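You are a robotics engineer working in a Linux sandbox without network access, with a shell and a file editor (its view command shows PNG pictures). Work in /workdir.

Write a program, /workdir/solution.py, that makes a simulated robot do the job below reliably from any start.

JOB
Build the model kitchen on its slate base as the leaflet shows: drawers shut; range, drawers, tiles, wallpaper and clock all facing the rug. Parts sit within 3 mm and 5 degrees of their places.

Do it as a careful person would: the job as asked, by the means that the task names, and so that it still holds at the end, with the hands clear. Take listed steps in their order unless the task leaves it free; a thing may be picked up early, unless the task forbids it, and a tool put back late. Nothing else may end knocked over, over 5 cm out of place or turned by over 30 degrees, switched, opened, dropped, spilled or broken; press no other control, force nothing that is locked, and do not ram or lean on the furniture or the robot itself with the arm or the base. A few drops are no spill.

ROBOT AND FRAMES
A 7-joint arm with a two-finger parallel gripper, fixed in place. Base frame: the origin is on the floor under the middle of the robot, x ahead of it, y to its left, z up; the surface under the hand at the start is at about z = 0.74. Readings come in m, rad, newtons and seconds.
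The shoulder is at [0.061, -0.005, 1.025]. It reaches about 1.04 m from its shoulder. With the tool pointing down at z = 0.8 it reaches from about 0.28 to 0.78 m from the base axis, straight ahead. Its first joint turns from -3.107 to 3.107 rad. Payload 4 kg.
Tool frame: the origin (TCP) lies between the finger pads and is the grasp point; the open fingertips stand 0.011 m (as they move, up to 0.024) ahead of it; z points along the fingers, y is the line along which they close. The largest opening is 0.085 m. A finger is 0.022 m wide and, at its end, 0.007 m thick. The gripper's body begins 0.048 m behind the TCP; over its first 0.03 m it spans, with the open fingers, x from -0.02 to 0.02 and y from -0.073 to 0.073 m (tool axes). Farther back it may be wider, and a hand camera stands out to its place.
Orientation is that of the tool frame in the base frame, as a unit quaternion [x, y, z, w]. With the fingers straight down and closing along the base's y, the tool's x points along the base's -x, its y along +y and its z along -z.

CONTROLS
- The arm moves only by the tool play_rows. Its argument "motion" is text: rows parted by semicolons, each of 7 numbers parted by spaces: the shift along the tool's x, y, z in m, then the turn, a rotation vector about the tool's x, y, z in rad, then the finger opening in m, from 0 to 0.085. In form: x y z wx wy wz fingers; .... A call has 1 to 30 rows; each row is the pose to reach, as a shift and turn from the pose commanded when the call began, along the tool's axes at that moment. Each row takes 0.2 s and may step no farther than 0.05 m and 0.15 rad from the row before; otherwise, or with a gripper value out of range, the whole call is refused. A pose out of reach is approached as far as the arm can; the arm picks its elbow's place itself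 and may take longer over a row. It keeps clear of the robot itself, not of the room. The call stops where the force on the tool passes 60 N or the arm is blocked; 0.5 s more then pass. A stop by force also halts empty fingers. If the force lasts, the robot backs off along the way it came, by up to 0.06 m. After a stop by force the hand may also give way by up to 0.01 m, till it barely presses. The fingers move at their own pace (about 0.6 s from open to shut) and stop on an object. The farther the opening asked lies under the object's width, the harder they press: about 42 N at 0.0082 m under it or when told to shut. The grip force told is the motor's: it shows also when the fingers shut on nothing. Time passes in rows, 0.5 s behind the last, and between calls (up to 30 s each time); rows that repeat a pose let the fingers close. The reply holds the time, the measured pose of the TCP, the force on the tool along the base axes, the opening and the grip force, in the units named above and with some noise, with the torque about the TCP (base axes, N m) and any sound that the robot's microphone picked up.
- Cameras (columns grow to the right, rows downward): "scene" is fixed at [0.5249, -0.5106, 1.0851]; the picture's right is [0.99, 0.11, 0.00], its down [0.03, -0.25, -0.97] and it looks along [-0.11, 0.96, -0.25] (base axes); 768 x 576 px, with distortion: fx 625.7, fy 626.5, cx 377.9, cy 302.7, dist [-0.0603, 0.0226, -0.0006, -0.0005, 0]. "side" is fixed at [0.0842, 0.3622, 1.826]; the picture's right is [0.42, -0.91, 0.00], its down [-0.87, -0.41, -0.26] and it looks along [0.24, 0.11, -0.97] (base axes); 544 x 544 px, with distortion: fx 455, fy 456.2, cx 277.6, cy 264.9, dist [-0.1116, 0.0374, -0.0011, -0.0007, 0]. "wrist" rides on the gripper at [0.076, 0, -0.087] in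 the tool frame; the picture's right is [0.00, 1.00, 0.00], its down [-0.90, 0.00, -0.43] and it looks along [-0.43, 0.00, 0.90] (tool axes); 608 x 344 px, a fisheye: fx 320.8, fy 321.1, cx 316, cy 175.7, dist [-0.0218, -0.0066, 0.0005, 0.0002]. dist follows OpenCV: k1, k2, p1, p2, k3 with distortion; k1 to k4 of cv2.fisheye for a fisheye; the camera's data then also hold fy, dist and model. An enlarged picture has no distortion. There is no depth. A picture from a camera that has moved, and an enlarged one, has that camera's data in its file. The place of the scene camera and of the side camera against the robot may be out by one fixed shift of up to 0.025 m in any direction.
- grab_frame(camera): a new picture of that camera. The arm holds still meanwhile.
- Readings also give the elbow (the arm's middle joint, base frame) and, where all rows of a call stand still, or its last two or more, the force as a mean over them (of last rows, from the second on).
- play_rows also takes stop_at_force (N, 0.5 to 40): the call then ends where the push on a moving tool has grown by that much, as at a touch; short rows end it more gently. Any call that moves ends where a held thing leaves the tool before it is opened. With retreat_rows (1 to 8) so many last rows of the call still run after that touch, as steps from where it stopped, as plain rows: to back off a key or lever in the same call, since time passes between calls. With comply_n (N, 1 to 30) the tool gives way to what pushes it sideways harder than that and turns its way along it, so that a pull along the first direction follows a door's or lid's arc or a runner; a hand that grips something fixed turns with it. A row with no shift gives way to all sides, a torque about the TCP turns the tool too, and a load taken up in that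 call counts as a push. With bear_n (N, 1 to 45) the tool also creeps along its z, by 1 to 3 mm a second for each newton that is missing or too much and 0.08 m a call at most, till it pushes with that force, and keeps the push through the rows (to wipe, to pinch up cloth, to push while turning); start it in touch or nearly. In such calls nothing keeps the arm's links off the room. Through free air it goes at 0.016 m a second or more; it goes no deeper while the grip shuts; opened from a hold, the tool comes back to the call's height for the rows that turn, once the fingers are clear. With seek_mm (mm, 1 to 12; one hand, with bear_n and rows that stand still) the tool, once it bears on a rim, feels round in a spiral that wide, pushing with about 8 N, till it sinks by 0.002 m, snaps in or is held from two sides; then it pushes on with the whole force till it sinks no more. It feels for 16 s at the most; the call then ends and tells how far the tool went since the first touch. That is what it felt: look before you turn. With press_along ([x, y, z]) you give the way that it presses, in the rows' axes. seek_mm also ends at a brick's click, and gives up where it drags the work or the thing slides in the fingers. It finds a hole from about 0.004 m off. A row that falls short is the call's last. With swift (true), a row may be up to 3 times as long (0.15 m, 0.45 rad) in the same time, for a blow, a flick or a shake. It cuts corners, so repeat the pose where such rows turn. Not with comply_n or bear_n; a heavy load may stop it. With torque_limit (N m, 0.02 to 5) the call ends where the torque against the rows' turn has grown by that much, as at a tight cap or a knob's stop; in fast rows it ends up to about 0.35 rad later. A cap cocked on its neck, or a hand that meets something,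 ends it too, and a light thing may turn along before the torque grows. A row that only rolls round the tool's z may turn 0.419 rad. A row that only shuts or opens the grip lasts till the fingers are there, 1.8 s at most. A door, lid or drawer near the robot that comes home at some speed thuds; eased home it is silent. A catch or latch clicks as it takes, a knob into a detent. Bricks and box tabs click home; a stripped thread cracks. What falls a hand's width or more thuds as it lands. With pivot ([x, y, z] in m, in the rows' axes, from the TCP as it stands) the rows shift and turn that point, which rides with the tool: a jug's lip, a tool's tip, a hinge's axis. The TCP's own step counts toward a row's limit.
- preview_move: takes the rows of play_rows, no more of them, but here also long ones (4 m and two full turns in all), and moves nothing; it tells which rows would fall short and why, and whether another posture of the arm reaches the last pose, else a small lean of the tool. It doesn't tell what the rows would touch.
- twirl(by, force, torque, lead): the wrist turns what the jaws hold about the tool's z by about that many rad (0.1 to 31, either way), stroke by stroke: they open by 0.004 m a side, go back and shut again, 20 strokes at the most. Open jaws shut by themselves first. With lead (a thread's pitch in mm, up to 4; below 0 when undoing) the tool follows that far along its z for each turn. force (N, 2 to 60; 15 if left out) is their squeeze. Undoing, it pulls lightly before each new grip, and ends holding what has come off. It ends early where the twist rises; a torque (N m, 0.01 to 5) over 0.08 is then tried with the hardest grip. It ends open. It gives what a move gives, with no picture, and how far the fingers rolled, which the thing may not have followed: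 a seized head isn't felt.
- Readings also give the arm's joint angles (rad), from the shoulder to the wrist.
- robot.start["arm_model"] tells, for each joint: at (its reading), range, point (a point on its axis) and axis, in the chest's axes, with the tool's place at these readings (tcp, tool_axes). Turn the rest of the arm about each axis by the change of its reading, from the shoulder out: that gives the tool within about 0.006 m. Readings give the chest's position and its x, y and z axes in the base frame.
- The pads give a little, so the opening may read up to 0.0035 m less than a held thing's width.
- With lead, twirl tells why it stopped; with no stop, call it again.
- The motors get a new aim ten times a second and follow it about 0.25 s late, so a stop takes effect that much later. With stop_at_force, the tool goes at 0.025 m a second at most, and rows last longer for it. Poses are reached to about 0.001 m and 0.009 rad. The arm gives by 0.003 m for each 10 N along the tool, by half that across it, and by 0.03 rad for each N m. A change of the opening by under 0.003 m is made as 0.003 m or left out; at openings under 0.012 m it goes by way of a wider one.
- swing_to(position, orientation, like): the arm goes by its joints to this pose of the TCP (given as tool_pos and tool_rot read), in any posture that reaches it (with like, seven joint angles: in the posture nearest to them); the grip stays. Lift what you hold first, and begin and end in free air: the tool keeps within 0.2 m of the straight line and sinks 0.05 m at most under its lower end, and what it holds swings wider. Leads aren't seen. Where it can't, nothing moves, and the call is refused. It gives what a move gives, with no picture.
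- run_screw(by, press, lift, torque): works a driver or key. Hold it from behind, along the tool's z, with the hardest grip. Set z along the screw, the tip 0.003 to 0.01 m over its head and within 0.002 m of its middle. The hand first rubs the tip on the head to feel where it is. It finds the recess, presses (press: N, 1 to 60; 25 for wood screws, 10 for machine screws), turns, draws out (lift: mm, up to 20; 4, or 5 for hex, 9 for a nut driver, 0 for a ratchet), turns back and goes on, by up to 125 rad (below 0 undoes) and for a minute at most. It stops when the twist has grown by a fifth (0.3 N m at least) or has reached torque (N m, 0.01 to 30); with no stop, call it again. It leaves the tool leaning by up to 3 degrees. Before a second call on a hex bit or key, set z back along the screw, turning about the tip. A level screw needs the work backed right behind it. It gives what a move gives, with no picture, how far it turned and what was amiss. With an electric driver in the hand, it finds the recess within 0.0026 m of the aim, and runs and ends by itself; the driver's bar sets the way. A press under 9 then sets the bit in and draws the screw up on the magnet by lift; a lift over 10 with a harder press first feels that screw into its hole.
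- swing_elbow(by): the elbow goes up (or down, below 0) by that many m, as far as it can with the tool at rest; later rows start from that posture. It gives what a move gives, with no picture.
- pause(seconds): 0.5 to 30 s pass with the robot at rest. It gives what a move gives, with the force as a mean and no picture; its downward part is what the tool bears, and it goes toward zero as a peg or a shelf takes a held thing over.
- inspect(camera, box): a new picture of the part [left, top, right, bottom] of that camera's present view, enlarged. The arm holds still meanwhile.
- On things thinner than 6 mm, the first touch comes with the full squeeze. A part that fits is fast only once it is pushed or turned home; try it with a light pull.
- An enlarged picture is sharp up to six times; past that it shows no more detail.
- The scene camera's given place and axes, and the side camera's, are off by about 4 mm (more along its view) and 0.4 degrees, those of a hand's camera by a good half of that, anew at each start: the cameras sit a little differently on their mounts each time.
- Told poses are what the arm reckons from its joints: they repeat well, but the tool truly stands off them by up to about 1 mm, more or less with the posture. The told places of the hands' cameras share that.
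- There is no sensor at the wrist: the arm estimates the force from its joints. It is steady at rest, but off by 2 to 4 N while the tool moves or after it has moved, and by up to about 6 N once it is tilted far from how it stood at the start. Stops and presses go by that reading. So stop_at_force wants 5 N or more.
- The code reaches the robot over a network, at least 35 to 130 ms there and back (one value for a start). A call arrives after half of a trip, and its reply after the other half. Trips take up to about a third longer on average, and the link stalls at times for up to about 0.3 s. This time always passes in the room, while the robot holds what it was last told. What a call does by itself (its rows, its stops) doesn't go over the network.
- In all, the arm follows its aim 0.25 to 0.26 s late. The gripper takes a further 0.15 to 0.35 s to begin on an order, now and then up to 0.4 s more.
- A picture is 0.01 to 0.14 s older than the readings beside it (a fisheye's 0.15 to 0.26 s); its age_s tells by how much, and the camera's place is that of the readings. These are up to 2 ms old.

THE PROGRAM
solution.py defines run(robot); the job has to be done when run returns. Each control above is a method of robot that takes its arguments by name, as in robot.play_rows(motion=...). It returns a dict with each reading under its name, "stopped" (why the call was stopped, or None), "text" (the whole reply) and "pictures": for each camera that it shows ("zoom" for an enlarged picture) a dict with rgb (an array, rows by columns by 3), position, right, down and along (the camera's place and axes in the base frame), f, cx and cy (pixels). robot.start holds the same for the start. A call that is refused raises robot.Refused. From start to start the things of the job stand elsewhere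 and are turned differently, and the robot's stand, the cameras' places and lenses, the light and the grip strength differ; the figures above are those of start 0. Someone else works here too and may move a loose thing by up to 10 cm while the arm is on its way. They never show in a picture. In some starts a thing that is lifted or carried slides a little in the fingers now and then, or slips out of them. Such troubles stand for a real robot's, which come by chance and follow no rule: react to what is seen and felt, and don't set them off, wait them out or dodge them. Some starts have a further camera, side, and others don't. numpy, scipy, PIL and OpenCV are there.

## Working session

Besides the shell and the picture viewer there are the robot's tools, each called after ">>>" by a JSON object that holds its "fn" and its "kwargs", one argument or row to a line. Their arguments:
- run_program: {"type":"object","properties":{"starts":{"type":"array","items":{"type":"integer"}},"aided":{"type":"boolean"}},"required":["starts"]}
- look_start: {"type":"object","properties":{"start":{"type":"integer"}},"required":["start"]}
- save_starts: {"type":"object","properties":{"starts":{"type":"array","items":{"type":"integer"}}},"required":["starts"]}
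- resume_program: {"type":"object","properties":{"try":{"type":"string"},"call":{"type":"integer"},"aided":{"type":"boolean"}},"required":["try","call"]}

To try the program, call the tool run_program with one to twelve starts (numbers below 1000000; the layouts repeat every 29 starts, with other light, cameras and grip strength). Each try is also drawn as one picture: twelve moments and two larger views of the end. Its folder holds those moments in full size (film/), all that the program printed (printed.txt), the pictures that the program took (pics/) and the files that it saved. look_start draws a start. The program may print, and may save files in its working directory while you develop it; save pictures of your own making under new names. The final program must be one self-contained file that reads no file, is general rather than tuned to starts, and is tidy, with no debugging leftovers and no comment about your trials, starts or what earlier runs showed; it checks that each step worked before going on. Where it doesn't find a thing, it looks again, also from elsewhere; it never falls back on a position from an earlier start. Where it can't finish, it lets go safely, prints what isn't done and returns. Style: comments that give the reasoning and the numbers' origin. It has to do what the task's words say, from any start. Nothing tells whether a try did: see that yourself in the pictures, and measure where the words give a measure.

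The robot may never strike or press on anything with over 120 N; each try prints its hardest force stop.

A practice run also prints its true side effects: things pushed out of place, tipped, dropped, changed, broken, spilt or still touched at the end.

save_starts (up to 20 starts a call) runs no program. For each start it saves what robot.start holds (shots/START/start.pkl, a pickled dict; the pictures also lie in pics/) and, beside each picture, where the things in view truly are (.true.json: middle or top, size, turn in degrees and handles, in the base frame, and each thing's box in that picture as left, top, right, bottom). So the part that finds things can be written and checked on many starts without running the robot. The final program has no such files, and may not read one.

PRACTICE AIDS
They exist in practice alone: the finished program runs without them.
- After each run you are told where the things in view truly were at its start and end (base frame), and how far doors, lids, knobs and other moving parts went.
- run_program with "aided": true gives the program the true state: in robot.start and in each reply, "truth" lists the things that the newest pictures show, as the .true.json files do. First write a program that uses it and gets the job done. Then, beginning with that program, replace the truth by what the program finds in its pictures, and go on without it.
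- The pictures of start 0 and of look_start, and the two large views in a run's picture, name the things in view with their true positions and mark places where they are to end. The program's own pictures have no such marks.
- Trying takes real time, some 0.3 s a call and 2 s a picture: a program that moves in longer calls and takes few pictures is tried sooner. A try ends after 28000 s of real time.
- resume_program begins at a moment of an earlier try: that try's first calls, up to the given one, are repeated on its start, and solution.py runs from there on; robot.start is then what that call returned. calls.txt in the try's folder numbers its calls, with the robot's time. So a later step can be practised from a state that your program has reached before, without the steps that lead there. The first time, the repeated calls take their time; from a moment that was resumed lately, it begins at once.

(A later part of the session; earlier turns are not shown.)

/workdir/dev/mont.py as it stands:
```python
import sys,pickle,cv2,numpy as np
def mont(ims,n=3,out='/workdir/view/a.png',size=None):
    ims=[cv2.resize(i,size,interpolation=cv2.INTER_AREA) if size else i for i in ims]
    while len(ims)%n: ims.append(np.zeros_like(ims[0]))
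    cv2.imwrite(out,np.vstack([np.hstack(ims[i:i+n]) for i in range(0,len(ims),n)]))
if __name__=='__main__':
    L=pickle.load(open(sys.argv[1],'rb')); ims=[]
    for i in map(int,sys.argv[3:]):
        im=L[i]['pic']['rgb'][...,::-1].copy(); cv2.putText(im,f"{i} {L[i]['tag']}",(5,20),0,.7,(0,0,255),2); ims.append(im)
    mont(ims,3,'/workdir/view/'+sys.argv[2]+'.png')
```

```bash
cd /workdir; cat src/l_job.py src/m_run.py; cat solution.py dev/head.py; cat dev/r.sh dev/l.sh
```

```text
# ---------------------------------------------------------------- the whole job

TRIES = 10  # for one place, counting the moves that put a fallen part right


class Builder(PanelFitter):
    """Builds the kitchen, one place after the other, and puts right what goes wrong on the way."""

    def __init__(self, robot):
        super().__init__(robot)
        self.lost = []  # what has got away and is still to be found
        self.swung = None  # while the rack is swung forward: by which end, and its heading before

    def next_place(self):
        return next((number for number in range(len(PLACES)) if not self.part_at(number)), None)

    def behind_rack(self, thing):
        x, y, _ = apply(inv(self.world.all(RACK)[0].T), thing.centre)
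        return abs(x) < 0.2 and y > 0.05 and bool(self.loose(WALL))

    def pull_rack(self, thing):
        """Swings the rack forward, so that the leaning hand gets to a part behind it."""
        group, options, choice = self.rack_group(), grasps(thing.kind, [thing.T[2, :3]], SKEWS), None
        movable = [other for other in self.loose(*PINCHES) if other is not thing]
        side = 1 if apply(inv(group[0].T), thing.centre + 0.1 * unit(SHOULDER - thing.centre))[0] > 0 else -1
        for angle in np.array([12, 18, 24]) * DEG:
            swept = [(part.shape, self.swing(side, s * angle) @ part.T) for part in group for s in (0, 0.33, 0.67, 1)]
            if self.world.clearance(swept[3::4], 2 * MM, group + movable) < 2 * MM:
                break
            choice, self.reserved = angle, swept
            if feasible(self.world.supposing(group, self.swing(side, 0.7 * angle)), thing, thing.T, options):
                break
        if choice is None:
            raise Trouble("no room to move the rack")
        for other in movable:
            if min(gap(*body, *other.body, 5 * MM) for body in self.reserved) < 4 * MM:
                self.clear_away(other)
        heading = yaw_of(group[0].T)
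        self.swing_rack(side, choice)
        self.swung = side, heading

    def return_rack(self, kind):
        """Swings the rack back once no part of that kind is behind it. If that cannot be done, it is still within its limits."""
        if not self.swung or self.held or kind is not WALL and any(map(self.behind_rack, self.loose(kind))):
            return
        (side, heading), self.swung, self.reserved = self.swung, None, []
        angle = side * wrap(yaw_of(self.world.all(RACK)[0].T) - heading)
        if abs(angle) > 4 * DEG and self.rack_hook(side, angle):
            self.swing_rack(side, angle)

    def clear_away(self, thing):
        self.study(thing)
        if not self.stage(thing):
            self.nudge(thing)

    def blocker(self, thing, X, possible):
        """Another loose part near X that has to go to make something possible, if there is one."""
        near = sorted((other for other in self.loose(*PINCHES) if other is not thing), key=lambda other: np.linalg.norm(other.centre - X))[:4]
        count = next((k for k in range(len(near) + 1) if possible(self.world.supposing(near[:k]))), 0)
        return near[count - 1] if count else None

    def make_way(self, thing, place):
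        """Does one thing towards getting a part to its place, where no single grasp does that."""
        spots, options = self.free_spots(thing, thing.kind.upright)[:1], grasps(thing.kind, [thing.T[2, :3]])
        other = self.blocker(thing, self.target(place)[:3, 3], lambda world: all(self.plan_for(thing, T, place, world) for T in spots))
        if not other and self.stage(thing, place):
            return
        other = other or self.blocker(thing, thing.centre, lambda world: feasible(world, thing, thing.T, options))
        if other:
            self.clear_away(other)
        elif self.behind_rack(thing) and not self.swung:
            self.pull_rack(thing)
        else:
            self.nudge(thing)

    def fetch(self, place):
        """Takes a loose part for that place, with a grasp that suits the place too."""
        loose = self.loose(place.kind)
        plans = [self.plan_for(thing, thing.T, place) for thing in loose]
        costs = [plan.cost if plan else 9 + polar(thing.T)[1] for plan, thing in zip(plans, loose)]
        # What has fallen onto the base is in the way there.
        thing = loose[np.argmin([cost - 20 * self.on_base(thing) for cost, thing in zip(costs, loose)])]
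        for _ in range(6):
            self.study(thing)
            plan = self.plan_for(thing, thing.T, place)
            if plan:
                log("plan", thing.kind.name, round(plan.cost, 2), plan.grasp.G[:3, 3] / MM, plan.grasp.G[:3, 2], plan.opening, plan.release)  # DEV
                self.take(thing, plan)
                return plan
            self.make_way(thing, place)
            self.return_rack(place.kind)
        raise Trouble(f"no way to take the {thing.kind.name}")

    def in_place(self, thing, T):
        return any(np.less(apart(U @ pose(thing.shape.middle), T @ pose(thing.shape.middle)), NEAR_ENOUGH).all()
                   for U in (alike(thing.kind, thing.T) if thing.kind.turns != ROUND else [thing.T @ spin(EZ * yaw_of(inv(thing.T) @ T))]))

    def adopt(self, place):
        """A loose part that has come to rest in that place by itself, or a drawer that only needs shutting."""
        for thing in self.loose(place.kind):
            out = -(inv(self.target(place)) @ thing.T)[1, 3] * (place.kind is DRAWER)
            if -2 * MM < out < 0.035 and self.in_place(thing, self.target(place) @ flat(0, -out, 0)):
                if out > MM:
                    self.push_shut(thing, place)
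                return thing
        return None

    def build(self, number):
        place = PLACES[number]
        log(f"=== {number} {place.kind.name}")  # DEV
        self.return_rack(place.kind)
        thing = self.adopt(place)
        log("adopted") if thing else None  # DEV
        if not thing and place.kind in IN_RACK:
            thing = self.held or self.fetch_panel(place)
            self.slot_in(place)
        elif not thing:
            plan, thing = self.fetch(place), self.held
            {DRAWER: self.slide_in, MANTEL: self.cap}.get(place.kind, self.seat)(place, plan)
        thing.place = number
        D = inv(self.base.T @ place.T) @ thing.T  # DEV
        log(f"BUILT {number} {place.kind.name}", D[:3, 3] / MM, round(yaw_of(D) / DEG, 1))  # DEV

    def straighten(self, thing):
        """A panel can stay leaning in its slot. Shutting the fingers on it, or on the mantel, sets it upright."""
        T = self.base.T @ PLACES[thing.place].T
        if thing.kind is MANTEL:
            options = [(grasp.G, grasp.width) for grasp in grasps(MANTEL, [EZ], pinches=[(EY, box(12, 28, -9.9, 9.9, 5, 17.3))])]
        else:
            options = [panel_grasp(thing.kind, side, 0.016) for side in (1, -1)]
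        for G, width in options:
            if self.fits_hand([T @ G, moved(T @ G, EZ * 0.05)], width + 0.016, thing):
                log("straighten", thing.kind.name)  # DEV
                self.arm.grip = width + 0.016
                self.go(moved(T @ G, EZ * 0.05))
                self.enter(T @ G, stop_at_force=TOUCH)
                self.arm.set_grip(width - 2 * MM)
                self.arm.set_grip(width + 0.016)
                self.back_out()
                return self.shift(self.part_at(PLACES[thing.place].on) if thing.kind is MANTEL else thing,
                                  self.base.T @ PLACES[PLACES[thing.place].on].T if thing.kind is MANTEL else T)
        raise Trouble(f"no way to set the {thing.kind.name} upright")

    def survey(self):
        """Measures the model afresh from several sides. A part that is not in its place counts as loose again."""
        self.arm.tag = "survey"  # DEV
        self.arm.grip, built = WIDE_OPEN, self.built()
        spots = [(x, 0.01, 0.04) for x in (-0.085, 0, 0.085)] + [(x, 0.045, 0.14) for x in (0.06, -0.06)] * (not self.loose(TILES))
        for again in (False, True):
            views = self.looks((around(apply(self.base.T, spot), 0.04), 0.24, self.base.T[:3, :3] @ (side, -0.7, 1), 0.085, [self.base, *built])
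                               for spot in spots for side in (-0.45, 0.45))
            fit = self.fit(self.base, views, reaches=(5, 4, 3) + CLOSE_FIT)
            if fit.share > SEEN:
                break
            if again:
                raise Trouble("the base does not show")
            self.find_group([self.base, *built])
        self.shift(self.base, fit.T)
        for thing in built:
            if thing.kind in (MANTEL, *IN_RACK):  # these can lean, and take along what is on them
                fit = self.fit(thing, views, reaches=(5, 4, 3) + CLOSE_FIT)
                if fit.share > SEEN and fit.length > 0.4:
                    self.shift(thing, fit.T)
        for thing in built[::-1]:
            # What carries a part that is in its place is in its own too, and is mostly hidden.
            if not any(PLACES[other.place].on == thing.place for other in self.built()):
                self.audit(thing, views)

    def audit(self, thing, views):
        """Keeps a part as built unless the pictures clearly show it elsewhere, or nowhere."""
        place, others, turning = PLACES[thing.place], self.world.bodies(thing), thing.kind.turns != ROUND
        home = refine(thing.shape, thing.T, views, (1.5, 1, 0.8, 0.8), (0.5 * MM,) * 3 + (0.01, 0.01, 0.01 * turning), others)
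        fits = [self.fit(thing, views, reaches=(6, 4, 3) + CLOSE_FIT)]
        if thing.kind is CLOCK:
            fits += [self.fit(thing, views, thing.T @ spin(EZ * np.pi))]
        if thing.kind is not DRAWER:  # it may stand on its peg
            fits += [refine(thing.shape, moved(thing.T, EZ * place.sink), views, (3,) + CLOSE_FIT, (2 * MM,) * 3 + (0.08, 0.08, 0.06 * turning), others)]
        best = max(fits, key=lambda fit: fit.share)
        D, F = (inv(self.base.T @ place.T) @ T for T in (home.T, best.T))  # DEV
        log(f"  audit {thing.place} {thing.kind.name[:5]} {home.share:.2f} {home.length / MM:.0f}", D[:3, 3] / MM, turn_of(D) / DEG, f"best {best.share:.2f}", F[:3, 3] / MM, turn_of(F) / DEG)  # DEV
        if home.length < 0.1 or home.share > max(best.share - 0.15, 0.35):
            return
        if best.share < SEEN:
            log("AUDIT gone", thing.kind.name)  # DEV
            thing.place = None
            self.lost.append(Lost(thing, "is not in its place", True))
        elif not self.in_place(Thing(thing.kind, best.T), self.target(place)):
            log("AUDIT loose", thing.kind.name)  # DEV
            thing.T, thing.place = best.T, None

    def leaning(self):
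        """The built parts that stand on or in a slot and lean out of their places."""
        return [thing for thing in self.world.things if thing.kind in (MANTEL, WALL) and thing.place is not None
                and abs(apply(inv(self.base.T @ PLACES[thing.place].T), thing.centre)[1]) > 1.5 * MM]

    def free_hand(self):
        """Gets the hand empty and clear of the things. A panel stays in it, as it cannot be put aside."""
        self.arm.pause()
        if self.held and not self.holding():
            self.held.T = self.arm.tool @ self.hold
            log("DROPPED", self.held.kind.name, "at", apply(inv(self.base.T), self.held.centre) / MM)  # DEV
            self.lost.append(Lost(self.held, "fell", True))
            self.held = None
        if not self.held and self.arm.opening > self.arm.grip + 3 * MM:
            self.arm.set_grip(self.arm.opening + 8 * MM)
        self.back_out()
        if self.held and self.held.kind in IN_RACK:
            return
        if self.held:
            self.put_aside()
        self.move([moved(self.arm.aim, EZ * max(self.floor + 0.03 - self.arm.aim[2, 3], 0))])
        self.arm.set_grip(WIDE_OPEN)

    def let_go(self):
        """Leaves the hand empty, open and high above the table, whatever has gone before."""
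        if self.holding():
            try:
                self.back_out()
                self.put_aside()
            except Trouble:
                if self.held:  # wherever it is, it is lowered until it rests on something
                    self.arm.follow([moved(self.arm.aim, EZ * (TABLE - lowest(self.load_at(self.arm.aim))))], 0.004, stop_at_force=TOUCH)
                    self.release(self.arm.opening + 8 * MM)
        self.held = None
        self.back_out()
        self.move([moved(self.arm.aim, EZ * max(TALLEST + 0.03 - self.arm.aim[2, 3], 0))])
        self.arm.set_grip(WIDE_OPEN)

    def recover(self):
        self.arm.tag = "recover"  # DEV
        self.free_hand()
        while self.lost and not self.held:
            thing, fallen = self.lost[0].thing, self.lost[0].fallen
            if thing is self.base or thing.place is not None:
                self.survey()
            elif thing.kind in IN_RACK and not fallen:
                self.find_group(self.rack_group())
            else:
                self.world.things = [other for other in self.world.things if other is not thing]
                self.find_again(thing, fallen)
            self.lost.pop(0)

    def build_all(self):
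        """Goes on until a survey finds every part in its place. There is one before the wall too, which bars the way to the rest."""
        failures, troubled, surveyed = collections.Counter(), False, False
        while True:
            number = self.next_place()
            try:
                if troubled or self.lost:
                    self.recover()
                    troubled = False
                elif number in (None, len(PLACES) - 1) and not surveyed and not self.held:
                    self.survey()
                    surveyed = not self.lost
                elif number in (None, len(PLACES) - 1) and self.leaning() and failures["leaning"] < 4 and not self.held:
                    failures["leaning"] += 1
                    self.straighten(self.leaning()[0])
                    surveyed = False
                elif number is None:
                    return
                else:
                    failures[number] += 1
                    self.build(number)
                    checkpoint(self, str(number))  # DEV
                    surveyed = False
            except Trouble as trouble:
                log("TROUBLE", trouble)  # DEV
                failures[number] += troubled or number is None
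                self.lost += [trouble] * isinstance(trouble, Lost)
                troubled = True
                if failures[number] > TRIES:
                    raise


def run(robot):
    builder = Builder(robot)
    try:
        builder.take_stock()
        builder.build_all()
        print("The kitchen is built, and all its parts were measured in their places.")
    except (Trouble, robot.Refused) as trouble:
        undone = [place.kind.name for number, place in enumerate(PLACES) if not builder.part_at(number)]
        print(f"Not finished: {trouble}. Not built in: {', '.join(undone) or 'nothing, but the last check failed'}.")
    try:
        builder.let_go()
    except (Trouble, robot.Refused) as trouble:
        print(f"The hand could not be taken clear: {trouble}.")
exec(open('/workdir/dev/head.py').read())
def run(robot):
    b=Builder(Counted(robot)); ROBOT.append(b)
    try:
        b.take_stock(); compare(b); checkpoint(b,'stock'); del SAVED[:]
        b.build_all(); log('DONE')
    except Exception: log(traceback.format_exc())
    try: b.let_go()
    except Exception: log(traceback.format_exc())
    log('CPU',round(time.process_time())); dump(b)
exec(open('/workdir/dev/lib.py').read())
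START=int(os.getcwd().split('start')[-1]); LOG=open('log.txt','w'); ROBOT=[]
def log(*a):
    print(f"[{ROBOT[0].arm.reply['time_s']:.0f}]" if ROBOT else '',*a,file=LOG,flush=True)
def dump(b):
    pickle.dump(dict(pics=SAVED,M=b.arm.mount,B=b.base and b.base.T,things=[(t.kind.name,t.T,t.place) for t in b.world.things],fences=b.world.fences,tones=b.table_tones),open('log.pkl','wb'))
NAME={'model unit carcass':CARCASS,'model drawer':DRAWER,'model worktop':WORKTOP,'model range':RANGE,'model scone board':SCONES,'model hotplate lid':LID,'model tile panel':TILES,'model wallpaper wall':WALL}
def compare(b):
    out=[]
    for t in truth(START):
        k=NAME[t['name']]; c=np.array(t['centre'][:2]); m=min(b.world.all(k),key=lambda x:np.linalg.norm(x.centre[:2]-c),default=None)
        if m is None: out.append(k.name[:4]+' MISSING'); continue
        d=np.linalg.norm(m.centre[:2]-c)/MM; a=wrap((yaw_of(m.T)-t['yaw']*DEG)*k.turns)/max(k.turns,1)/DEG
        if d>2.5 or abs(a)>2: out.append(f"{k.name[:4]} {d:.1f}mm {a:.0f}deg")
    log('COMPARE',out)
class Counted:
    """counts calls so that checkpoints can be resumed"""
    def __init__(s,r,n=0): s.r=r; s.n=n; s.start=r.start; s.Refused=r.Refused
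    def __getattr__(s,k):
        f=getattr(s.r,k)
        def g(**kw):
            s.n+=1; return f(**kw)
        return g
KINDS={k.name:k for k in list(globals().values()) if isinstance(k,Kind)}
def checkpoint(b,name):
    a=b.arm; th=b.world.things
    st=dict(n=b.robot.n,things=[(t.kind.name,{k:v for k,v in t.__dict__.items() if k not in('kind','shape','support')},th.index(t.support) if getattr(t,'support',None) else None) for t in th],fences=b.world.fences,table=b.world.table,
            arm={k:getattr(a,k) for k in('lens','mount','offset','aim','grip','reply')},start=b.robot.start,
            b={k:v for k,v in b.__dict__.items() if k not in('robot','arm','world','base','held','trace')})
    pickle.dump(st,open(f'cp_{name}.pkl','wb')); log('CHECKPOINT',name,b.robot.n)
def restore(cls,robot,path):
    st=pickle.load(open('/workdir/runs/'+path,'rb')); r=Counted(robot,st['n']); r.start=st['start']; b=cls(r); ROBOT.append(b)
    b.arm.__dict__.update(st['arm']); b.arm.note(st['arm']['reply']); b.__dict__.update(st['b']); b.world.fences=st['fences']; b.world.table=st.get('table',st['b'].get('table'))
    for n,d,_ in st['things']:
        t=b.world.add(KINDS.get(n) or Kind("scene camera", Shape([box(-80, 80, -80, 80, -350, 80)], step=20)),None); t.__dict__.update(d)
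    for t,(_,_,k) in zip(b.world.things,st['things']):
        if k is not None: t.support=b.world.things[k]
    b.base=b.world.all(BASE)[0]
    return b
def snap(b,name,X,half=0.16,cam='scene'):
    p=b.robot.start['pictures'][cam]; d=X-p['position']; z=d@p['along']
    u=np.array([d@p['right'],d@p['down']])/z*p['f']+[p['cx'],p['cy']]; s=half/z*p['f']; W=np.array(p['rgb'].shape[1::-1])
    u=np.clip(u,s,W-s); r=b.robot.inspect(camera=cam,box=[int(v) for v in (*(u-s),*(u+s))])
    cv2.imwrite(f'my_{name}.png',r['pictures']['zoom']['rgb'][...,::-1])
def wobble(b,thing,place,width):
    T0=b.arm.aim; tg=b.base.T@place.T; side=np.sign((inv(tg)@T0)[0,0])
    def top():
        v=b.arm.picture(apply(b.arm.tool,(0.03,0,0.0)),0.035); X=np.array([[side*thing.shape.hi[0]-side*0.012,0,thing.shape.hi[2] if thing.kind in IN_RACK else 0.0173]])
        sh=thing.shape.weighted((np.abs(thing.shape.p[:,2]-X[0,2])<1e-4).astype(int))
        f=max((refine(sh,tg@flat(0,y*MM,0),[v],(1,0.7,0.5),(0.1*MM,MM,0,0,0,0.003)) for y in np.arange(-5,5.1,1)),key=lambda f:f.share)
        return round((inv(tg)@f.T)[1,3]/MM,2),round(f.share,2)
    log('WOBBLE first',top(),'hand',apply(inv(tg),b.arm.tool[:3,3])[1]/MM)
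    for off in (0,1.2,-1.2,2.2,-2.2,0):
        b.arm.set_grip(width-2*MM)
        b.move([moved(T0,tg[:3,1]*(off+2)*MM),moved(T0,tg[:3,1]*off*MM)] if off==0 else [moved(T0,tg[:3,1]*off*MM)],pressing=True) if 0 else b.move([moved(T0,tg[:3,1]*off*MM)],pressing=True)
        a=top(); b.arm.set_grip(width+14*MM); c=top(); b.arm.pause(3); log('WOBBLE',off,'held',a,'free',c,'later',top())
_log=log; TROUBLES=[0]
def log(*a):
    _log(*a); TROUBLES[0]+=bool(a) and a[0]=='TROUBLE'
    if ROBOT and a and (a[0]=='TROUBLE' or str(a[0]).startswith('hunt')) and (ROBOT[0].arm.reply['time_s']>LIMIT[0] or TROUBLES[0]>LIMIT[1] or 'nowhere' in str(a[1:])): raise SystemError('dev abort')
LIMIT=[4500,12]
#!/bin/bash
# short report of runs NNN
for d in /workdir/runs/$1_*; do echo "--- $(basename $d): $(grep -c BUILT $d/log.txt) built; $(grep COMPARE $d/log.txt | cut -d' ' -f2-)"; grep -E "TROUBLE|DROPPED|UNFOLD|Error|Trouble:|stage|hunt|GAVEUP|nudge|AUDIT|DONE|swing|straighten|adopted|group|missing \['" $d/log.txt | grep -v "injected\|raise \|log(" | sed 's/np.float64//g; s/array//g; s/the arm stopped (stopped in row [0-9]*: the held thing left.*/SLIP/; s/  */ /g' | cut -c1-${2:-130}; done
#!/bin/bash
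sed 's/np.float64//g; s/array//g' /workdir/runs/$1/log.txt | grep -v "REPLY out of reach\|  elbow\|  sides\|  rivals" | cut -c1-${2:-170}
```

```bash
cd /workdir; dev/l.sh 044_start0 200 | grep -n "=== 19" ; dev/l.sh 044_start0 200 | sed -n '/=== 19/,$p' | head -40; echo; dev/l.sh 044_start8 200 | sed -n '/=== 14/,$p' | head -70
```

```text
646:[1816] === 19 wallpaper wall
658:[1874] === 19 wallpaper wall
662:[1889] === 19 wallpaper wall
666:[1893] === 19 wallpaper wall
670:[1896] === 19 wallpaper wall
674:[1900] === 19 wallpaper wall
678:[1904] === 19 wallpaper wall
682:[1908] === 19 wallpaper wall
686:[1912] === 19 wallpaper wall
690:[1916] === 19 wallpaper wall
694:[1919] === 19 wallpaper wall
[1816] === 19 wallpaper wall
[1849]   fit#330 rack 0.60 1749 [ 0.17  0.71 -0.  ] -0.3 
[1849]   fit#330 wallpaper wall 0.79 1572 [-0.12  0.47 -0.01] 0.3 lean 0.53
[1849] plan wallpaper wall 1 0.016
[1849]   nip 1 29.000000000000004 21.0
[1863]   fit#331 rack 0.71 1162 [-0.52 -0.35 -0.  ] 0.0 
[1863]   fit#331 wallpaper wall 0.77 405 [-0.03  0.26  0.  ] 0.0 lean 0.26
[1865]   fit#332 rack 0.70 2141 [ 0.1   0.08 -0.  ] -0.0 
[1865]   fit#332 wallpaper wall 0.71 802 [ 0.12 -0.09 -0.  ] 0.0 lean 0.27
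[1870]   gripped 9.2 11.052178258103469 29.6 [-0.65 -3.06  0.35]
[1873]   panel#333 0.38 191 [-0.   -1.3   0.03] [-1.47  3.89 -0.1 ] 8.7
[1873] TROUBLE the wallpaper wall does not show in the fingers
[1874] === 19 wallpaper wall
[1874]   low way (35, (0.061))
[1888]   panel#334 0.26 191 [ 0.  -0.1  0. ] [-0.44  2.8  -0.07] 7.3
[1888] TROUBLE the wallpaper wall does not show in the fingers
[1889] === 19 wallpaper wall
[1889]   low way (4, (0.002))
[1891]   panel#335 0.23 189 [ 0.   -0.03  0.  ] [-0.41  1.58 -0.01] 7.3
[1891] TROUBLE the wallpaper wall does not show in the fingers
[1893] === 19 wallpaper wall
[1893]   low way (4, (0.002))
[1895]   panel#336 0.22 194 [-0.    0.06  0.  ] [-0.05 -2.24  0.04] 7.3
[1895] TROUBLE the wallpaper wall does not show in the fingers
[1896] === 19 wallpaper wall
[1896]   low way (4, (0.002))
[1899]   panel#337 0.22 193 [-0.    0.08  0.  ] [ 0.39 -0.04  0.07] 7.3
[1899] TROUBLE the wallpaper wall does not show in the fingers
[1900] === 19 wallpaper wall
[1900]   low way (4, (0.002))
[1903]   panel#338 0.23 196 [ 0.   -0.02 -0.  ] [-0.01 -3.74 -0.01] 7.3
[1903] TROUBLE the wallpaper wall does not show in the fingers
[1904] === 19 wallpaper wall
[1904]   low way (4, (0.002))
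[1906]   panel#339 0.23 191 [0.   0.03 0.  ] [0.34 0.98 0.06] 7.3
[1906] TROUBLE the wallpaper wall does not show in the fingers
[1908] === 19 wallpaper wall
[1908]   low way (4, (0.002))
[1910]   panel#340 0.32 185 [-0.   -0.33 -0.  ] [ 0.89  3.98 -0.18] 7.3
[1910] TROUBLE the wallpaper wall does not show in the fingers

[1420] === 14 tile panel
[1434]   fit#251 rack 0.52 788 [0.86 0.66 0.  ] -0.1 
[1434]   fit#251 tile panel 0.77 1082 [ 0.07 -0.36  0.01] 0.1 lean -0.12
[1434] plan tile panel 1 0.028
[1434]   nip 1 13.0 20.0
[1449]   fit#252 rack 0.70 671 [-0.98 -0.53 -0.  ] 0.2 
[1449]   fit#252 tile panel 0.85 257 [-0.47  0.33 -0.  ] -0.2 lean -0.12
[1452]   fit#253 rack 0.71 1328 [ 0.08  0.15 -0.  ] 0.0 
[1452]   fit#253 tile panel 0.80 524 [0.09 0.18 0.  ] -0.1 lean -0.02
[1457]   gripped 6.8 7.427599697950947 21.0 [-1.09  0.01 -0.04]
[1459]   panel#254 0.78 127 [ 0.   -0.34 -0.  ] [0.48 0.08 0.09] 6.5
[1459]   notch [-0.25 -0.67  0.1 ] [0.58 0.35 0.04] [-0.51  1.12  0.1 ]
[1463]   panel#255 0.94 112 [0.   0.19 0.  ] [-0.33 -0.66  0.07] 6.1
[1463]   notch [ 1.39 -0.53  0.8 ] [-0.26 -0.3  -0.13] [-1.47  1.48 -0.77]
[1466]   touched [-0.75  0.12 -0.42] [-1.16 -0.77  4.43]
[1472]   gripped 6.1 6.0 22.3 [ 0.98 -0.62  3.18]
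[1474]   panel#256 0.75 109 [ 0.   -0.03 -0.  ] [0.08 1.19 0.16] 6.1
[1474]   low way (28, (0.007))
[1484]   panel#257 0.78 109 [ 0.   -0.09  0.  ] [-0.12  0.    0.16] 6.1
[1486]   fit#258 base 0.85 1101 [-0.11  0.17  0.  ] 0.0 
[1489]   touched [0.27 0.93 1.3 ] [-0.65 -1.22  7.57]
[1491]   panel#259 0.70 106 [ 0.    0.01 -0.  ] [-0.08  1.36  0.08] 6.1
[1494]   fit#260 base 0.87 2290 [ 0.04 -0.06 -0.  ] -0.0 
[1496]   panel#261 0.76 106 [ 0.   -0.12 -0.  ] [-0.13 -0.03 -0.18] 6.1
[1497]   corner [-2.89 -0.44 19.84] [-0.17  1.45 -0.19]
[1499]   feel [ 0.  0. -0.] [-1.41  0.63  1.38] [ 0.58 -0.09  2.64]
[1501]   ease 4 [-1.45 -0.2  -0.19] [-0.3  -0.04 -0.2 ] [-0.57  0.36 -0.66]
[1503]   ease 7 [0.54 0.42 1.54] [-0.29 -0.12 -0.35] [ 0.31 -2.27  3.1 ]
[1506]   ease 16 [-0.37  0.5   2.54] [ 0.01 -0.21  0.02] [ 0.   -2.8   5.83]
[1512]   fit#263 tile panel 0.75 514 [-0.65  0.95  0.  ] -0.2 lean -0.19
[1512] BUILT 14 tile panel [-1.13  0.21  0.  ] -0.2
[1512] CHECKPOINT 14 1173
[1512] === 15 mantel
[1525]   fit#265 mantel 0.63 1777 [-0.6  -0.43 -0.  ] 0.0 
[1525]   fit#265 mantel 0.59 1781 [-0.55 -0.51 -0.  ] 0.0 
[1525]   marks 0.71
[1525]   marks 0.23
[1525] plan mantel 0.31 [ 0.    0.   26.34] [ 0.  0. -1.] 0.0398 0.0318
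[1534]   fit#266 mantel 0.93 477 [ 0.36 -0.01  0.  ] -0.0 
[1534]   fit#266 mantel 0.93 477 [ 0.36 -0.01  0.  ] -0.0 
[1536]   fit#267 mantel 0.92 397 [ 0.2  -0.46 -0.  ] -0.0 
[1536]   fit#267 mantel 0.92 874 [-0.01 -0.04  0.  ] -0.0 
[1540]   fit#268 mantel 0.91 299 [ 0.07  0.09 -0.  ] 0.0 
[1540]   fit#268 mantel 0.91 1173 [0.02 0.02 0.  ] -0.0 
[1541]   gripped 19.4 19.8 17.0 [-0.09 -0.3   0.49]
[1542]   fit#269 mantel 0.92 249 [-0.11 -0.66 -0.  ] 0.0 
[1543]   low way (13, (0.0))
[1551]   held#270 0.75
[1552]   fit#271 tile panel 0.81 238 [ 0.17 -0.15  0.  ] -0.3 lean 1.96
[1554]   held#272 0.75
[1556]   fit#273 tile panel 0.58 473 [-0.96  0.98  0.  ] -0.0 lean 1.96
[1560]   held#274 0.82
[1564]   feel [0. 0. 0.] [-0.45  1.87  7.4 ] [-2.02 -1.1  10.96]
[1567]   feel [0.28 0.28 0.01] [-0.39  2.36  7.38] [-1.74 -1.74 10.7 ]
[1570]   feel [-0.28 -0.28 -0.01] [-0.36  1.72  7.3 ] [-0.87 -1.56 12.69]
[1573]   feel [0.57 0.56 0.03] [-0.25  2.69  7.26] [-1.77 -2.58 11.83]
[1576]   feel [-0.57 -0.56 -0.03] [-0.23  1.49  7.31] [-1.38 -1.6  13.88]
[1580]   feel [0.93 0.91 0.04] [-0.4   3.39  7.34] [-3.39 -2.63 12.21]
[1583]   feel [-0.93 -0.91 -0.04] [-0.16  1.28  7.41] [-2.07 -1.07 13.24]
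[1583] TROUBLE the mantel does not go into its place
[1590]   low way (38, (0.136))
[1604]   held#275 0.86
[1606]   held#276 0.86
[1609]   lowered [-0.07  0.03  0.53] [-0.69 -0.44  0.03]
[1614]   fit#278 mantel 0.92 906 [-0.13  0.15  0.  ] -0.2 
[1617] === 15 mantel
[1629]   fit#280 mantel 0.75 1814 [ 0.05  0.11 -0.  ] 0.0 
[1629]   fit#280 mantel 0.71 1814 [ 0.04  0.15 -0.  ] 0.0 
[1629]   marks 0.62
[1629]   marks 0.13
```

```bash
cd /workdir; cat dev/vv.py; python3 dev/vv.py f 044_8:263 044_8:271 044_8:273 044_8:274 044_0:332 044_0:333; ls runs/044_start8 runs/044_start8/film| head -70
```

```text
# usage: vv.py run:idx run:idx ...  plain montage over runs
exec(open('/workdir/dev/lib.py').read())
K={k.name:k for k in list(globals().values()) if isinstance(k,Kind)}
ims=[]; C={}; A=[a for a in sys.argv[1:] if ':' in a]; n=len(A)
for a in A:
    r,i=a.split(':'); r=r.replace('_','_start'); L=C[r]=C.get(r) or pickle.load(open(f'runs/{r}/log.pkl','rb')); l=L['pics'][int(i)]
    v=View(l['pic'],L['M'],l['opening']); items={n:(K[n].shape,T) for n,T in l.get('fits',[])} if 'f' in sys.argv else {}
    im=draw(v,list(items.values()),crop=False,size=700 if n<=4 else 480 if n<=9 else 360,dot=12); cv2.putText(im,f"{a} {l['tag']}",(5,20),0,.6,(0,0,255),2); ims.append(im)
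mont(ims,2 if n<=4 else 3 if n<=9 else 4)
runs/044_start8:
calls.txt
cp_0.pkl
cp_1.pkl
cp_10.pkl
cp_11.pkl
cp_12.pkl
cp_13.pkl
cp_14.pkl
cp_2.pkl
cp_3.pkl
cp_4.pkl
cp_5.pkl
cp_6.pkl
cp_7.pkl
cp_8.pkl
cp_9.pkl
cp_stock.pkl
film
film.png
log.pkl
log.txt
my_tile.png
my_tilea.png
my_tileb.png
my_tilec.png
pics
printed.txt
solution.py

runs/044_start8/film:
00_0s.png
01_74s.png
02_124s.png
03_264s.png
04_404s.png
05_687s.png
06_848s.png
07_1162s.png
08_1433s.png
09_1955s.png
10_2283s.png
11_2565s.png
```

View /workdir/view/a.png

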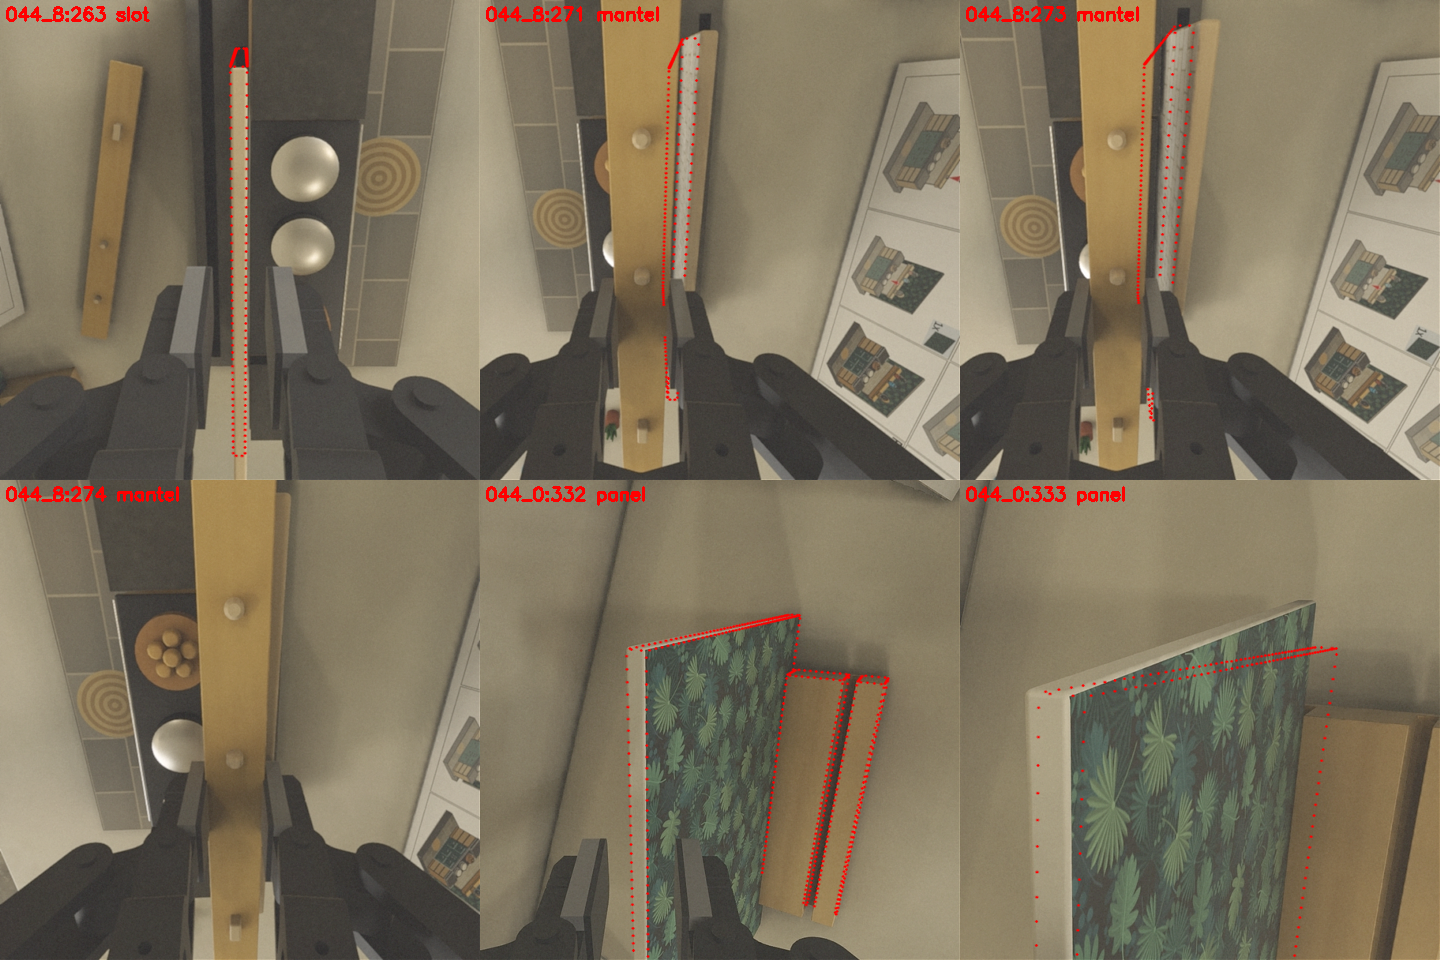

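```bash
cd /workdir; for d in runs/044_* runs/043_*; do echo $d $(stat -c '%y' $d/solution.py | cut -c12-19) $(stat -c '%y' $d/cp_stock.pkl | cut -c12-19) $(stat -c '%y' $d/log.txt | cut -c12-19) $(grep CPU $d/log.txt) $(wc -l < $d/calls.txt) $(grep -c inspect $d/calls.txt); done; nproc; free -g | head -2; df -h /workdir | tail -1; dev/l.sh 044_start11 200 | grep -n "=== 10" | head -2;  dev/l.sh 044_start11 200 | sed -n '/=== 10/,$p' | cut -c1-200 | head -60
```

```text
runs/044_start0 01:47:12 01:49:42 02:07:47 [1942] CPU 108 1555 386
runs/044_start11 01:47:08 01:49:58 02:01:46 [1329] CPU 114 1021 260
runs/044_start14 01:47:14 01:49:51 02:09:19 [2126] CPU 118 1570 379
runs/044_start8 01:47:10 01:49:55 02:17:58 [2565] CPU 164 2013 457
runs/043_start0 00:03:55 00:06:05 01:33:27 [6081] CPU 2628 3062 772
runs/043_start10 00:03:55 00:06:33 00:52:30 [3954] CPU 821 2420 536
runs/043_start11 00:03:54 00:06:20 00:24:32 [1897] CPU 191 1521 398
runs/043_start8 00:03:55 00:06:17 01:39:05 [6822] CPU 2596 3583 904
2
               total        used        free      shared  buff/cache   available
Mem:               3           0           2           0           1           3
/dev/vda        252G   17G   65G  21% /
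391:[1213] === 10 range
[1213] === 10 range
[1233]   fit#205 range 0.62 1298 [ 0.09  0.24 -0.  ] -0.4 
[1233]   fit#205 range 0.51 1298 [ 0.24  0.34 -0.  ] -0.5 
[1233]   marks 0.83
[1233]   marks 0.09
[1233]   fit#205 nut 0.54 131 [ 0.31  0.21 -0.  ] -0.0 
[1233] plan range 0.13 [ 0.    0.15 65.93] [ 0.  0. -1.] 0.0707 0.0627
[1237]   fit#206 range 0.63 475 [ 0.27 -0.3   0.  ] -0.2 
[1237]   fit#206 range 0.63 475 [ 0.27 -0.3   0.  ] -0.2 
[1239]   fit#207 range 0.68 462 [-0.01  0.16  0.  ] -0.0 
[1239]   fit#207 range 0.66 937 [-0.03  0.09  0.  ] -0.0 
[1242]   fit#208 range 0.65 342 [-0.09  0.07 -0.  ] 0.1 
[1242]   fit#208 range 0.66 1278 [-0.03  0.02  0.  ] 0.0 
[1244]   gripped 50.8 50.7 18.0 [0.85 1.14 2.04]
[1244]   fit#209 range 0.62 324 [ 0.05  0.1  -0.  ] 0.1 
[1246]   low way (46, (0.054))
[1260]   held#210 0.11
[1260] TROUBLE the range does not show in the fingers
[1262] let down range
[1262]   low way (35, (0.088))
[1277]   REPLY stopped in row 16 the force on the tool changed by as much as was asked; the commanded pose now lies on the row's line, as far along as the tool got
[1277]   short stopped in row 16: the force on the tool changed by as much as was asked; the commanded pose now lies on the row's line, as far along as the tool got [0. 0.] [-0.1  1.1 -0.2]
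[1280] TROUBLE the range has been let down as it hung
[1315] hunt#215 range 0.77 -> 0.50 [-279.11 -119.88   16.17] up [0.   0.03 1.  ]
[1325]   short None [0.01 0.06] [ 0.7  0.4 -0.9]
[1326] STOP [1.628, 0.157, -0.229, 2.327, 0.628, 0.487, 0.098] [ 1.91  0.14  0.    2.38  0.74  0.45 -0.03] [ 1.63  0.33  0.9  -0.22 -0.34  0.89] ((0.006435057844828778), (0.06399456696565721))
[1326] look skipped: the arm stopped (short of its aim)
[1328] Traceback (most recent call last):
  File "/workdir/src/g_scout.py", line 73, in looks
    views.append(self.look(*wish))
                 ~~~~~~~~~^^^^^^^
  File "/workdir/src/g_scout.py", line 64, in look
    self.go(self.world.viewpoint(points, far, towards, self.arm.aim, self.floor, but))
    ~~~~~~~^^^^^^^^^^^^^^^^^^^^^^^^^^^^^^^^^^^^^^^^^^^^^^^^^^^^^^^^^^^^^^^^^^^^^^^^^^^
  File "/workdir/src/g_scout.py", line 56, in go
    self.move(stretch)
    ~~~~~~~~~^^^^^^^^^
  File "/workdir/src/g_scout.py", line 43, in move
    raise Trouble(f"the arm stopped ({self.arm.stop})")
<run_path>.Trouble: the arm stopped (short of its aim)

During handling of the above exception, another exception occurred:

Traceback (most recent call last):
  File "solution.py", line 6, in run
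    b.build_all(); log('DONE')
    ~~~~~~~~~~~^^
  File "/workdir/src/l_job.py", line 252, in build_all
    self.recover()
    ~~~~~~~~~~~~^^
  File "/workdir/src/l_job.py", line 242, in recover
    self.find_again(thing, fallen)
    ~~~~~~~~~~~~~~~^^^^^^^^^^^^^^^
  File "/workdir/src/g_scout.py", line 271, in find_again
    self.hunt(kind, views, *area, ruled_out, [thing.T] if fallen else [])
    ~~~~~~~~~^^^^^^^^^^^^^^^^^^^^^^^^^^^^^^^^^^^^^^^^^^^^^^^^^^^^^^^^^^^^
  File "/workdir/src/g_scout.py", line 249, in hunt
    close = self.looks((around(X, shape.radius / 2), 0.15 + shape.radius, EZ + 0.45 * turn(EZ * (turned + 2.1 * k)) @ EX, shape.radius + 0.03)
  File "/workdir/src/g_scout.py", line 79, in looks
```

```bash
cd /workdir; for d in runs/041_* ; do echo $d $(stat -c '%y' $d/solution.py | cut -c12-19) $(stat -c '%y' $d/cp_stock.pkl | cut -c12-19) $(stat -c '%y' $d/log.txt | cut -c12-19) $(stat -c '%y' $d/pics/$(ls $d/pics | sed -n 8p) | cut -c12-19); done; ls runs/044_start14/pics | sed -n '1,14p'; ls runs/044_start14/pics | wc -l; du -sh runs/044_start14/*|sort -h | tail -3; cat dev/lib.py; grep -n inspect runs/044_start14/calls.txt | head -3; cat runs/044_start14/pics/$(ls runs/044_start14/pics | grep zoom.json | head -1)
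```

```text
runs/041_start13 23:08:20 23:10:53 23:10:53 00:00:00
runs/041_start19 23:07:59 23:13:49 23:13:49 00:00:00
runs/041_start27 23:08:02 23:12:32 23:12:32 00:00:00
runs/041_start5 23:08:19 23:11:25 23:11:25 00:00:00
runs/041_start7 23:07:59 23:10:22 23:10:22 00:00:00
runs/041_start9 23:08:02 23:12:22 23:12:22 00:00:00
000_scene.json
000_scene.png
000_side.json
000_side.png
000_wrist.json
000_wrist.png
007_zoom.json
007_zoom.png
012_zoom.json
012_zoom.png
017_zoom.json
017_zoom.png
022_zoom.json
022_zoom.png
764
3.0M	runs/044_start14/film
171M	runs/044_start14/pics
353M	runs/044_start14/log.pkl
import sys,pickle,glob,time,json,os,traceback
SAVED=[]; NOTE=[]; KNOWN={'time_s','tool_pos','tool_rot','wrist_force','ft_torque','opening','grasp_force','joint angles','elbow','chest position','chest axes','text','pictures','stopped','arm_model','truth','mean force',"joints allow a turn about the tool's z of"}
log=print
for _f in sorted(glob.glob('/workdir/src/[a-z]_*.py')): exec(compile(open(_f).read(),_f,'exec'))
sys.path.insert(0,'/workdir/dev')
from mont import mont
np.set_printoptions(precision=2,suppress=True,linewidth=180)
def loadrun(d,M=None):
    L=pickle.load(open(d+'/log.pkl','rb')); M=np.eye(4) if M is None else M; V=[]
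    for l in L['pics']: v=View(l['pic'],M,l['opening']); v.tag=l['tag']; V.append(v)
    return L,V
def untone(t):
    m,a,b=t[...,0],t[...,1]/1.5,t[...,2]; g=m-(a-b)/3
    return np.clip(np.exp(np.stack([g-b,g,g+a],-1))-12,0,255).astype(np.uint8)
def bright(im): return (255*(im/255.)**0.75).astype(np.uint8)
def draw(v,items,crop=True,size=608,m=20,dot=14):
    lo=np.zeros(2); hi=v.size*1.
    if crop:
        us=np.vstack([v.project(apply(T,s.corners)) for s,T in items]); lo=np.maximum(us.min(0)-m,0); hi=np.minimum(us.max(0)+m,v.size)
    k=size/max(max(hi-lo),10)
    im=bright(cv2.warpAffine(v.rgb[...,::-1],np.array([[k,0,-k*lo[0]],[0,k,-k*lo[1]]]),(size,size),flags=cv2.INTER_CUBIC)).copy()
    for n,(s,T) in enumerate(items):
        i=v.outline(s,T,items[:n]+items[n+1:])
        for u in (v.project(apply(T,s.p[i]))-lo)*k: cv2.circle(im,(int(u[0]*16),int(u[1]*16)),dot,(0,0,255),-1,cv2.LINE_AA,4)
    return im
def truth(s):
    th={}
    for f in glob.glob(f'/workdir/shots/{s%29}/pics/*.true.json'):
        for t in json.load(open(f))['things']: th[(t['name'],*t['centre'])]=t
    return list(th.values())
6:6 11.6 s inspect
10:10 16.0 s inspect
14:14 20.4 s inspect
{"position": [0.628, 0.3392, 1.1177], "right": [0.5121, -0.859, 0.0025], "down": [-0.7575, -0.4501, 0.4728], "along": [-0.4049, -0.244, -0.8812], "f": 440.7, "cx": 303.8, "cy": 312.2, "age_s": 0.228}
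```

```bash
cd /workdir; dev/l.sh 044_start8 200 | sed -n '/=== 10/,/BUILT 10/p' | cut -c1-150 | grep -v "fit#" | head -50; python3 dev/vv.py f 044_11:209 044_11:210 044_11:215 044_11:216; ls runs/044_start11/film
```

```text
[1010] === 10 range
[1028]   marks 0.77
[1028]   marks 0.24
[1028] plan range 0.17 [ 0.    0.15 65.93] [ 0.  0. -1.] 0.0707 0.0627
[1040]   gripped 50.9 50.7 20.0 [-0.92  1.19  0.23]
[1043]   low way (32, (0.054))
[1053]   held#180 0.20
[1053] TROUBLE the range does not show in the fingers
[1057] let down range
[1057]   low way (36, (0.088))
[1071]   REPLY stopped in row 9 the force on the tool changed by as much as was asked; the commanded pose now lies on the row's line, as far along as 
[1071]   short stopped in row 9: the force on the tool changed by as much as was asked; the commanded pose now lies on the row's line, as far along as
[1074] TROUBLE the range has been let down as it hung
[1113] hunt#185 range 0.78 -> 0.52 [-295.01  -99.96   16.4 ] up [-0.  0.  1.]
[1125] hunt#188 range 0.50 -> 0.59 [-295.15 -100.06   16.4 ] up [-0.  0.  1.]
[1145] hunt#191 range 0.40 -> 0.28 [-295.46 -158.65   13.82] up [-0.    0.19 -0.98]
[1145] === 10 range
[1159]   marks 0.80
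[1159]   marks 0.28
[1159] plan range 0.1 [ 0.    0.15 65.93] [ 0.  0. -1.] 0.0707 0.0627
[1170]   gripped 50.9 50.7 19.1 [-0.72  0.01 -0.26]
[1172]   low way (37, (0.054))
[1185]   held#200 0.89
[1188]   held#202 0.80
[1192]   held#204 0.80
[1196]   feel [0. 0. 0.] [0.25 0.3  0.33] [-1.63  1.11 -1.64]
[1201] BUILT 10 range [-0.11 -0.31  0.  ] -0.0
00_0s.png
01_51s.png
02_88s.png
03_147s.png
04_209s.png
05_338s.png
06_466s.png
07_678s.png
08_791s.png
09_975s.png
10_1138s.png
11_1329s.png
```

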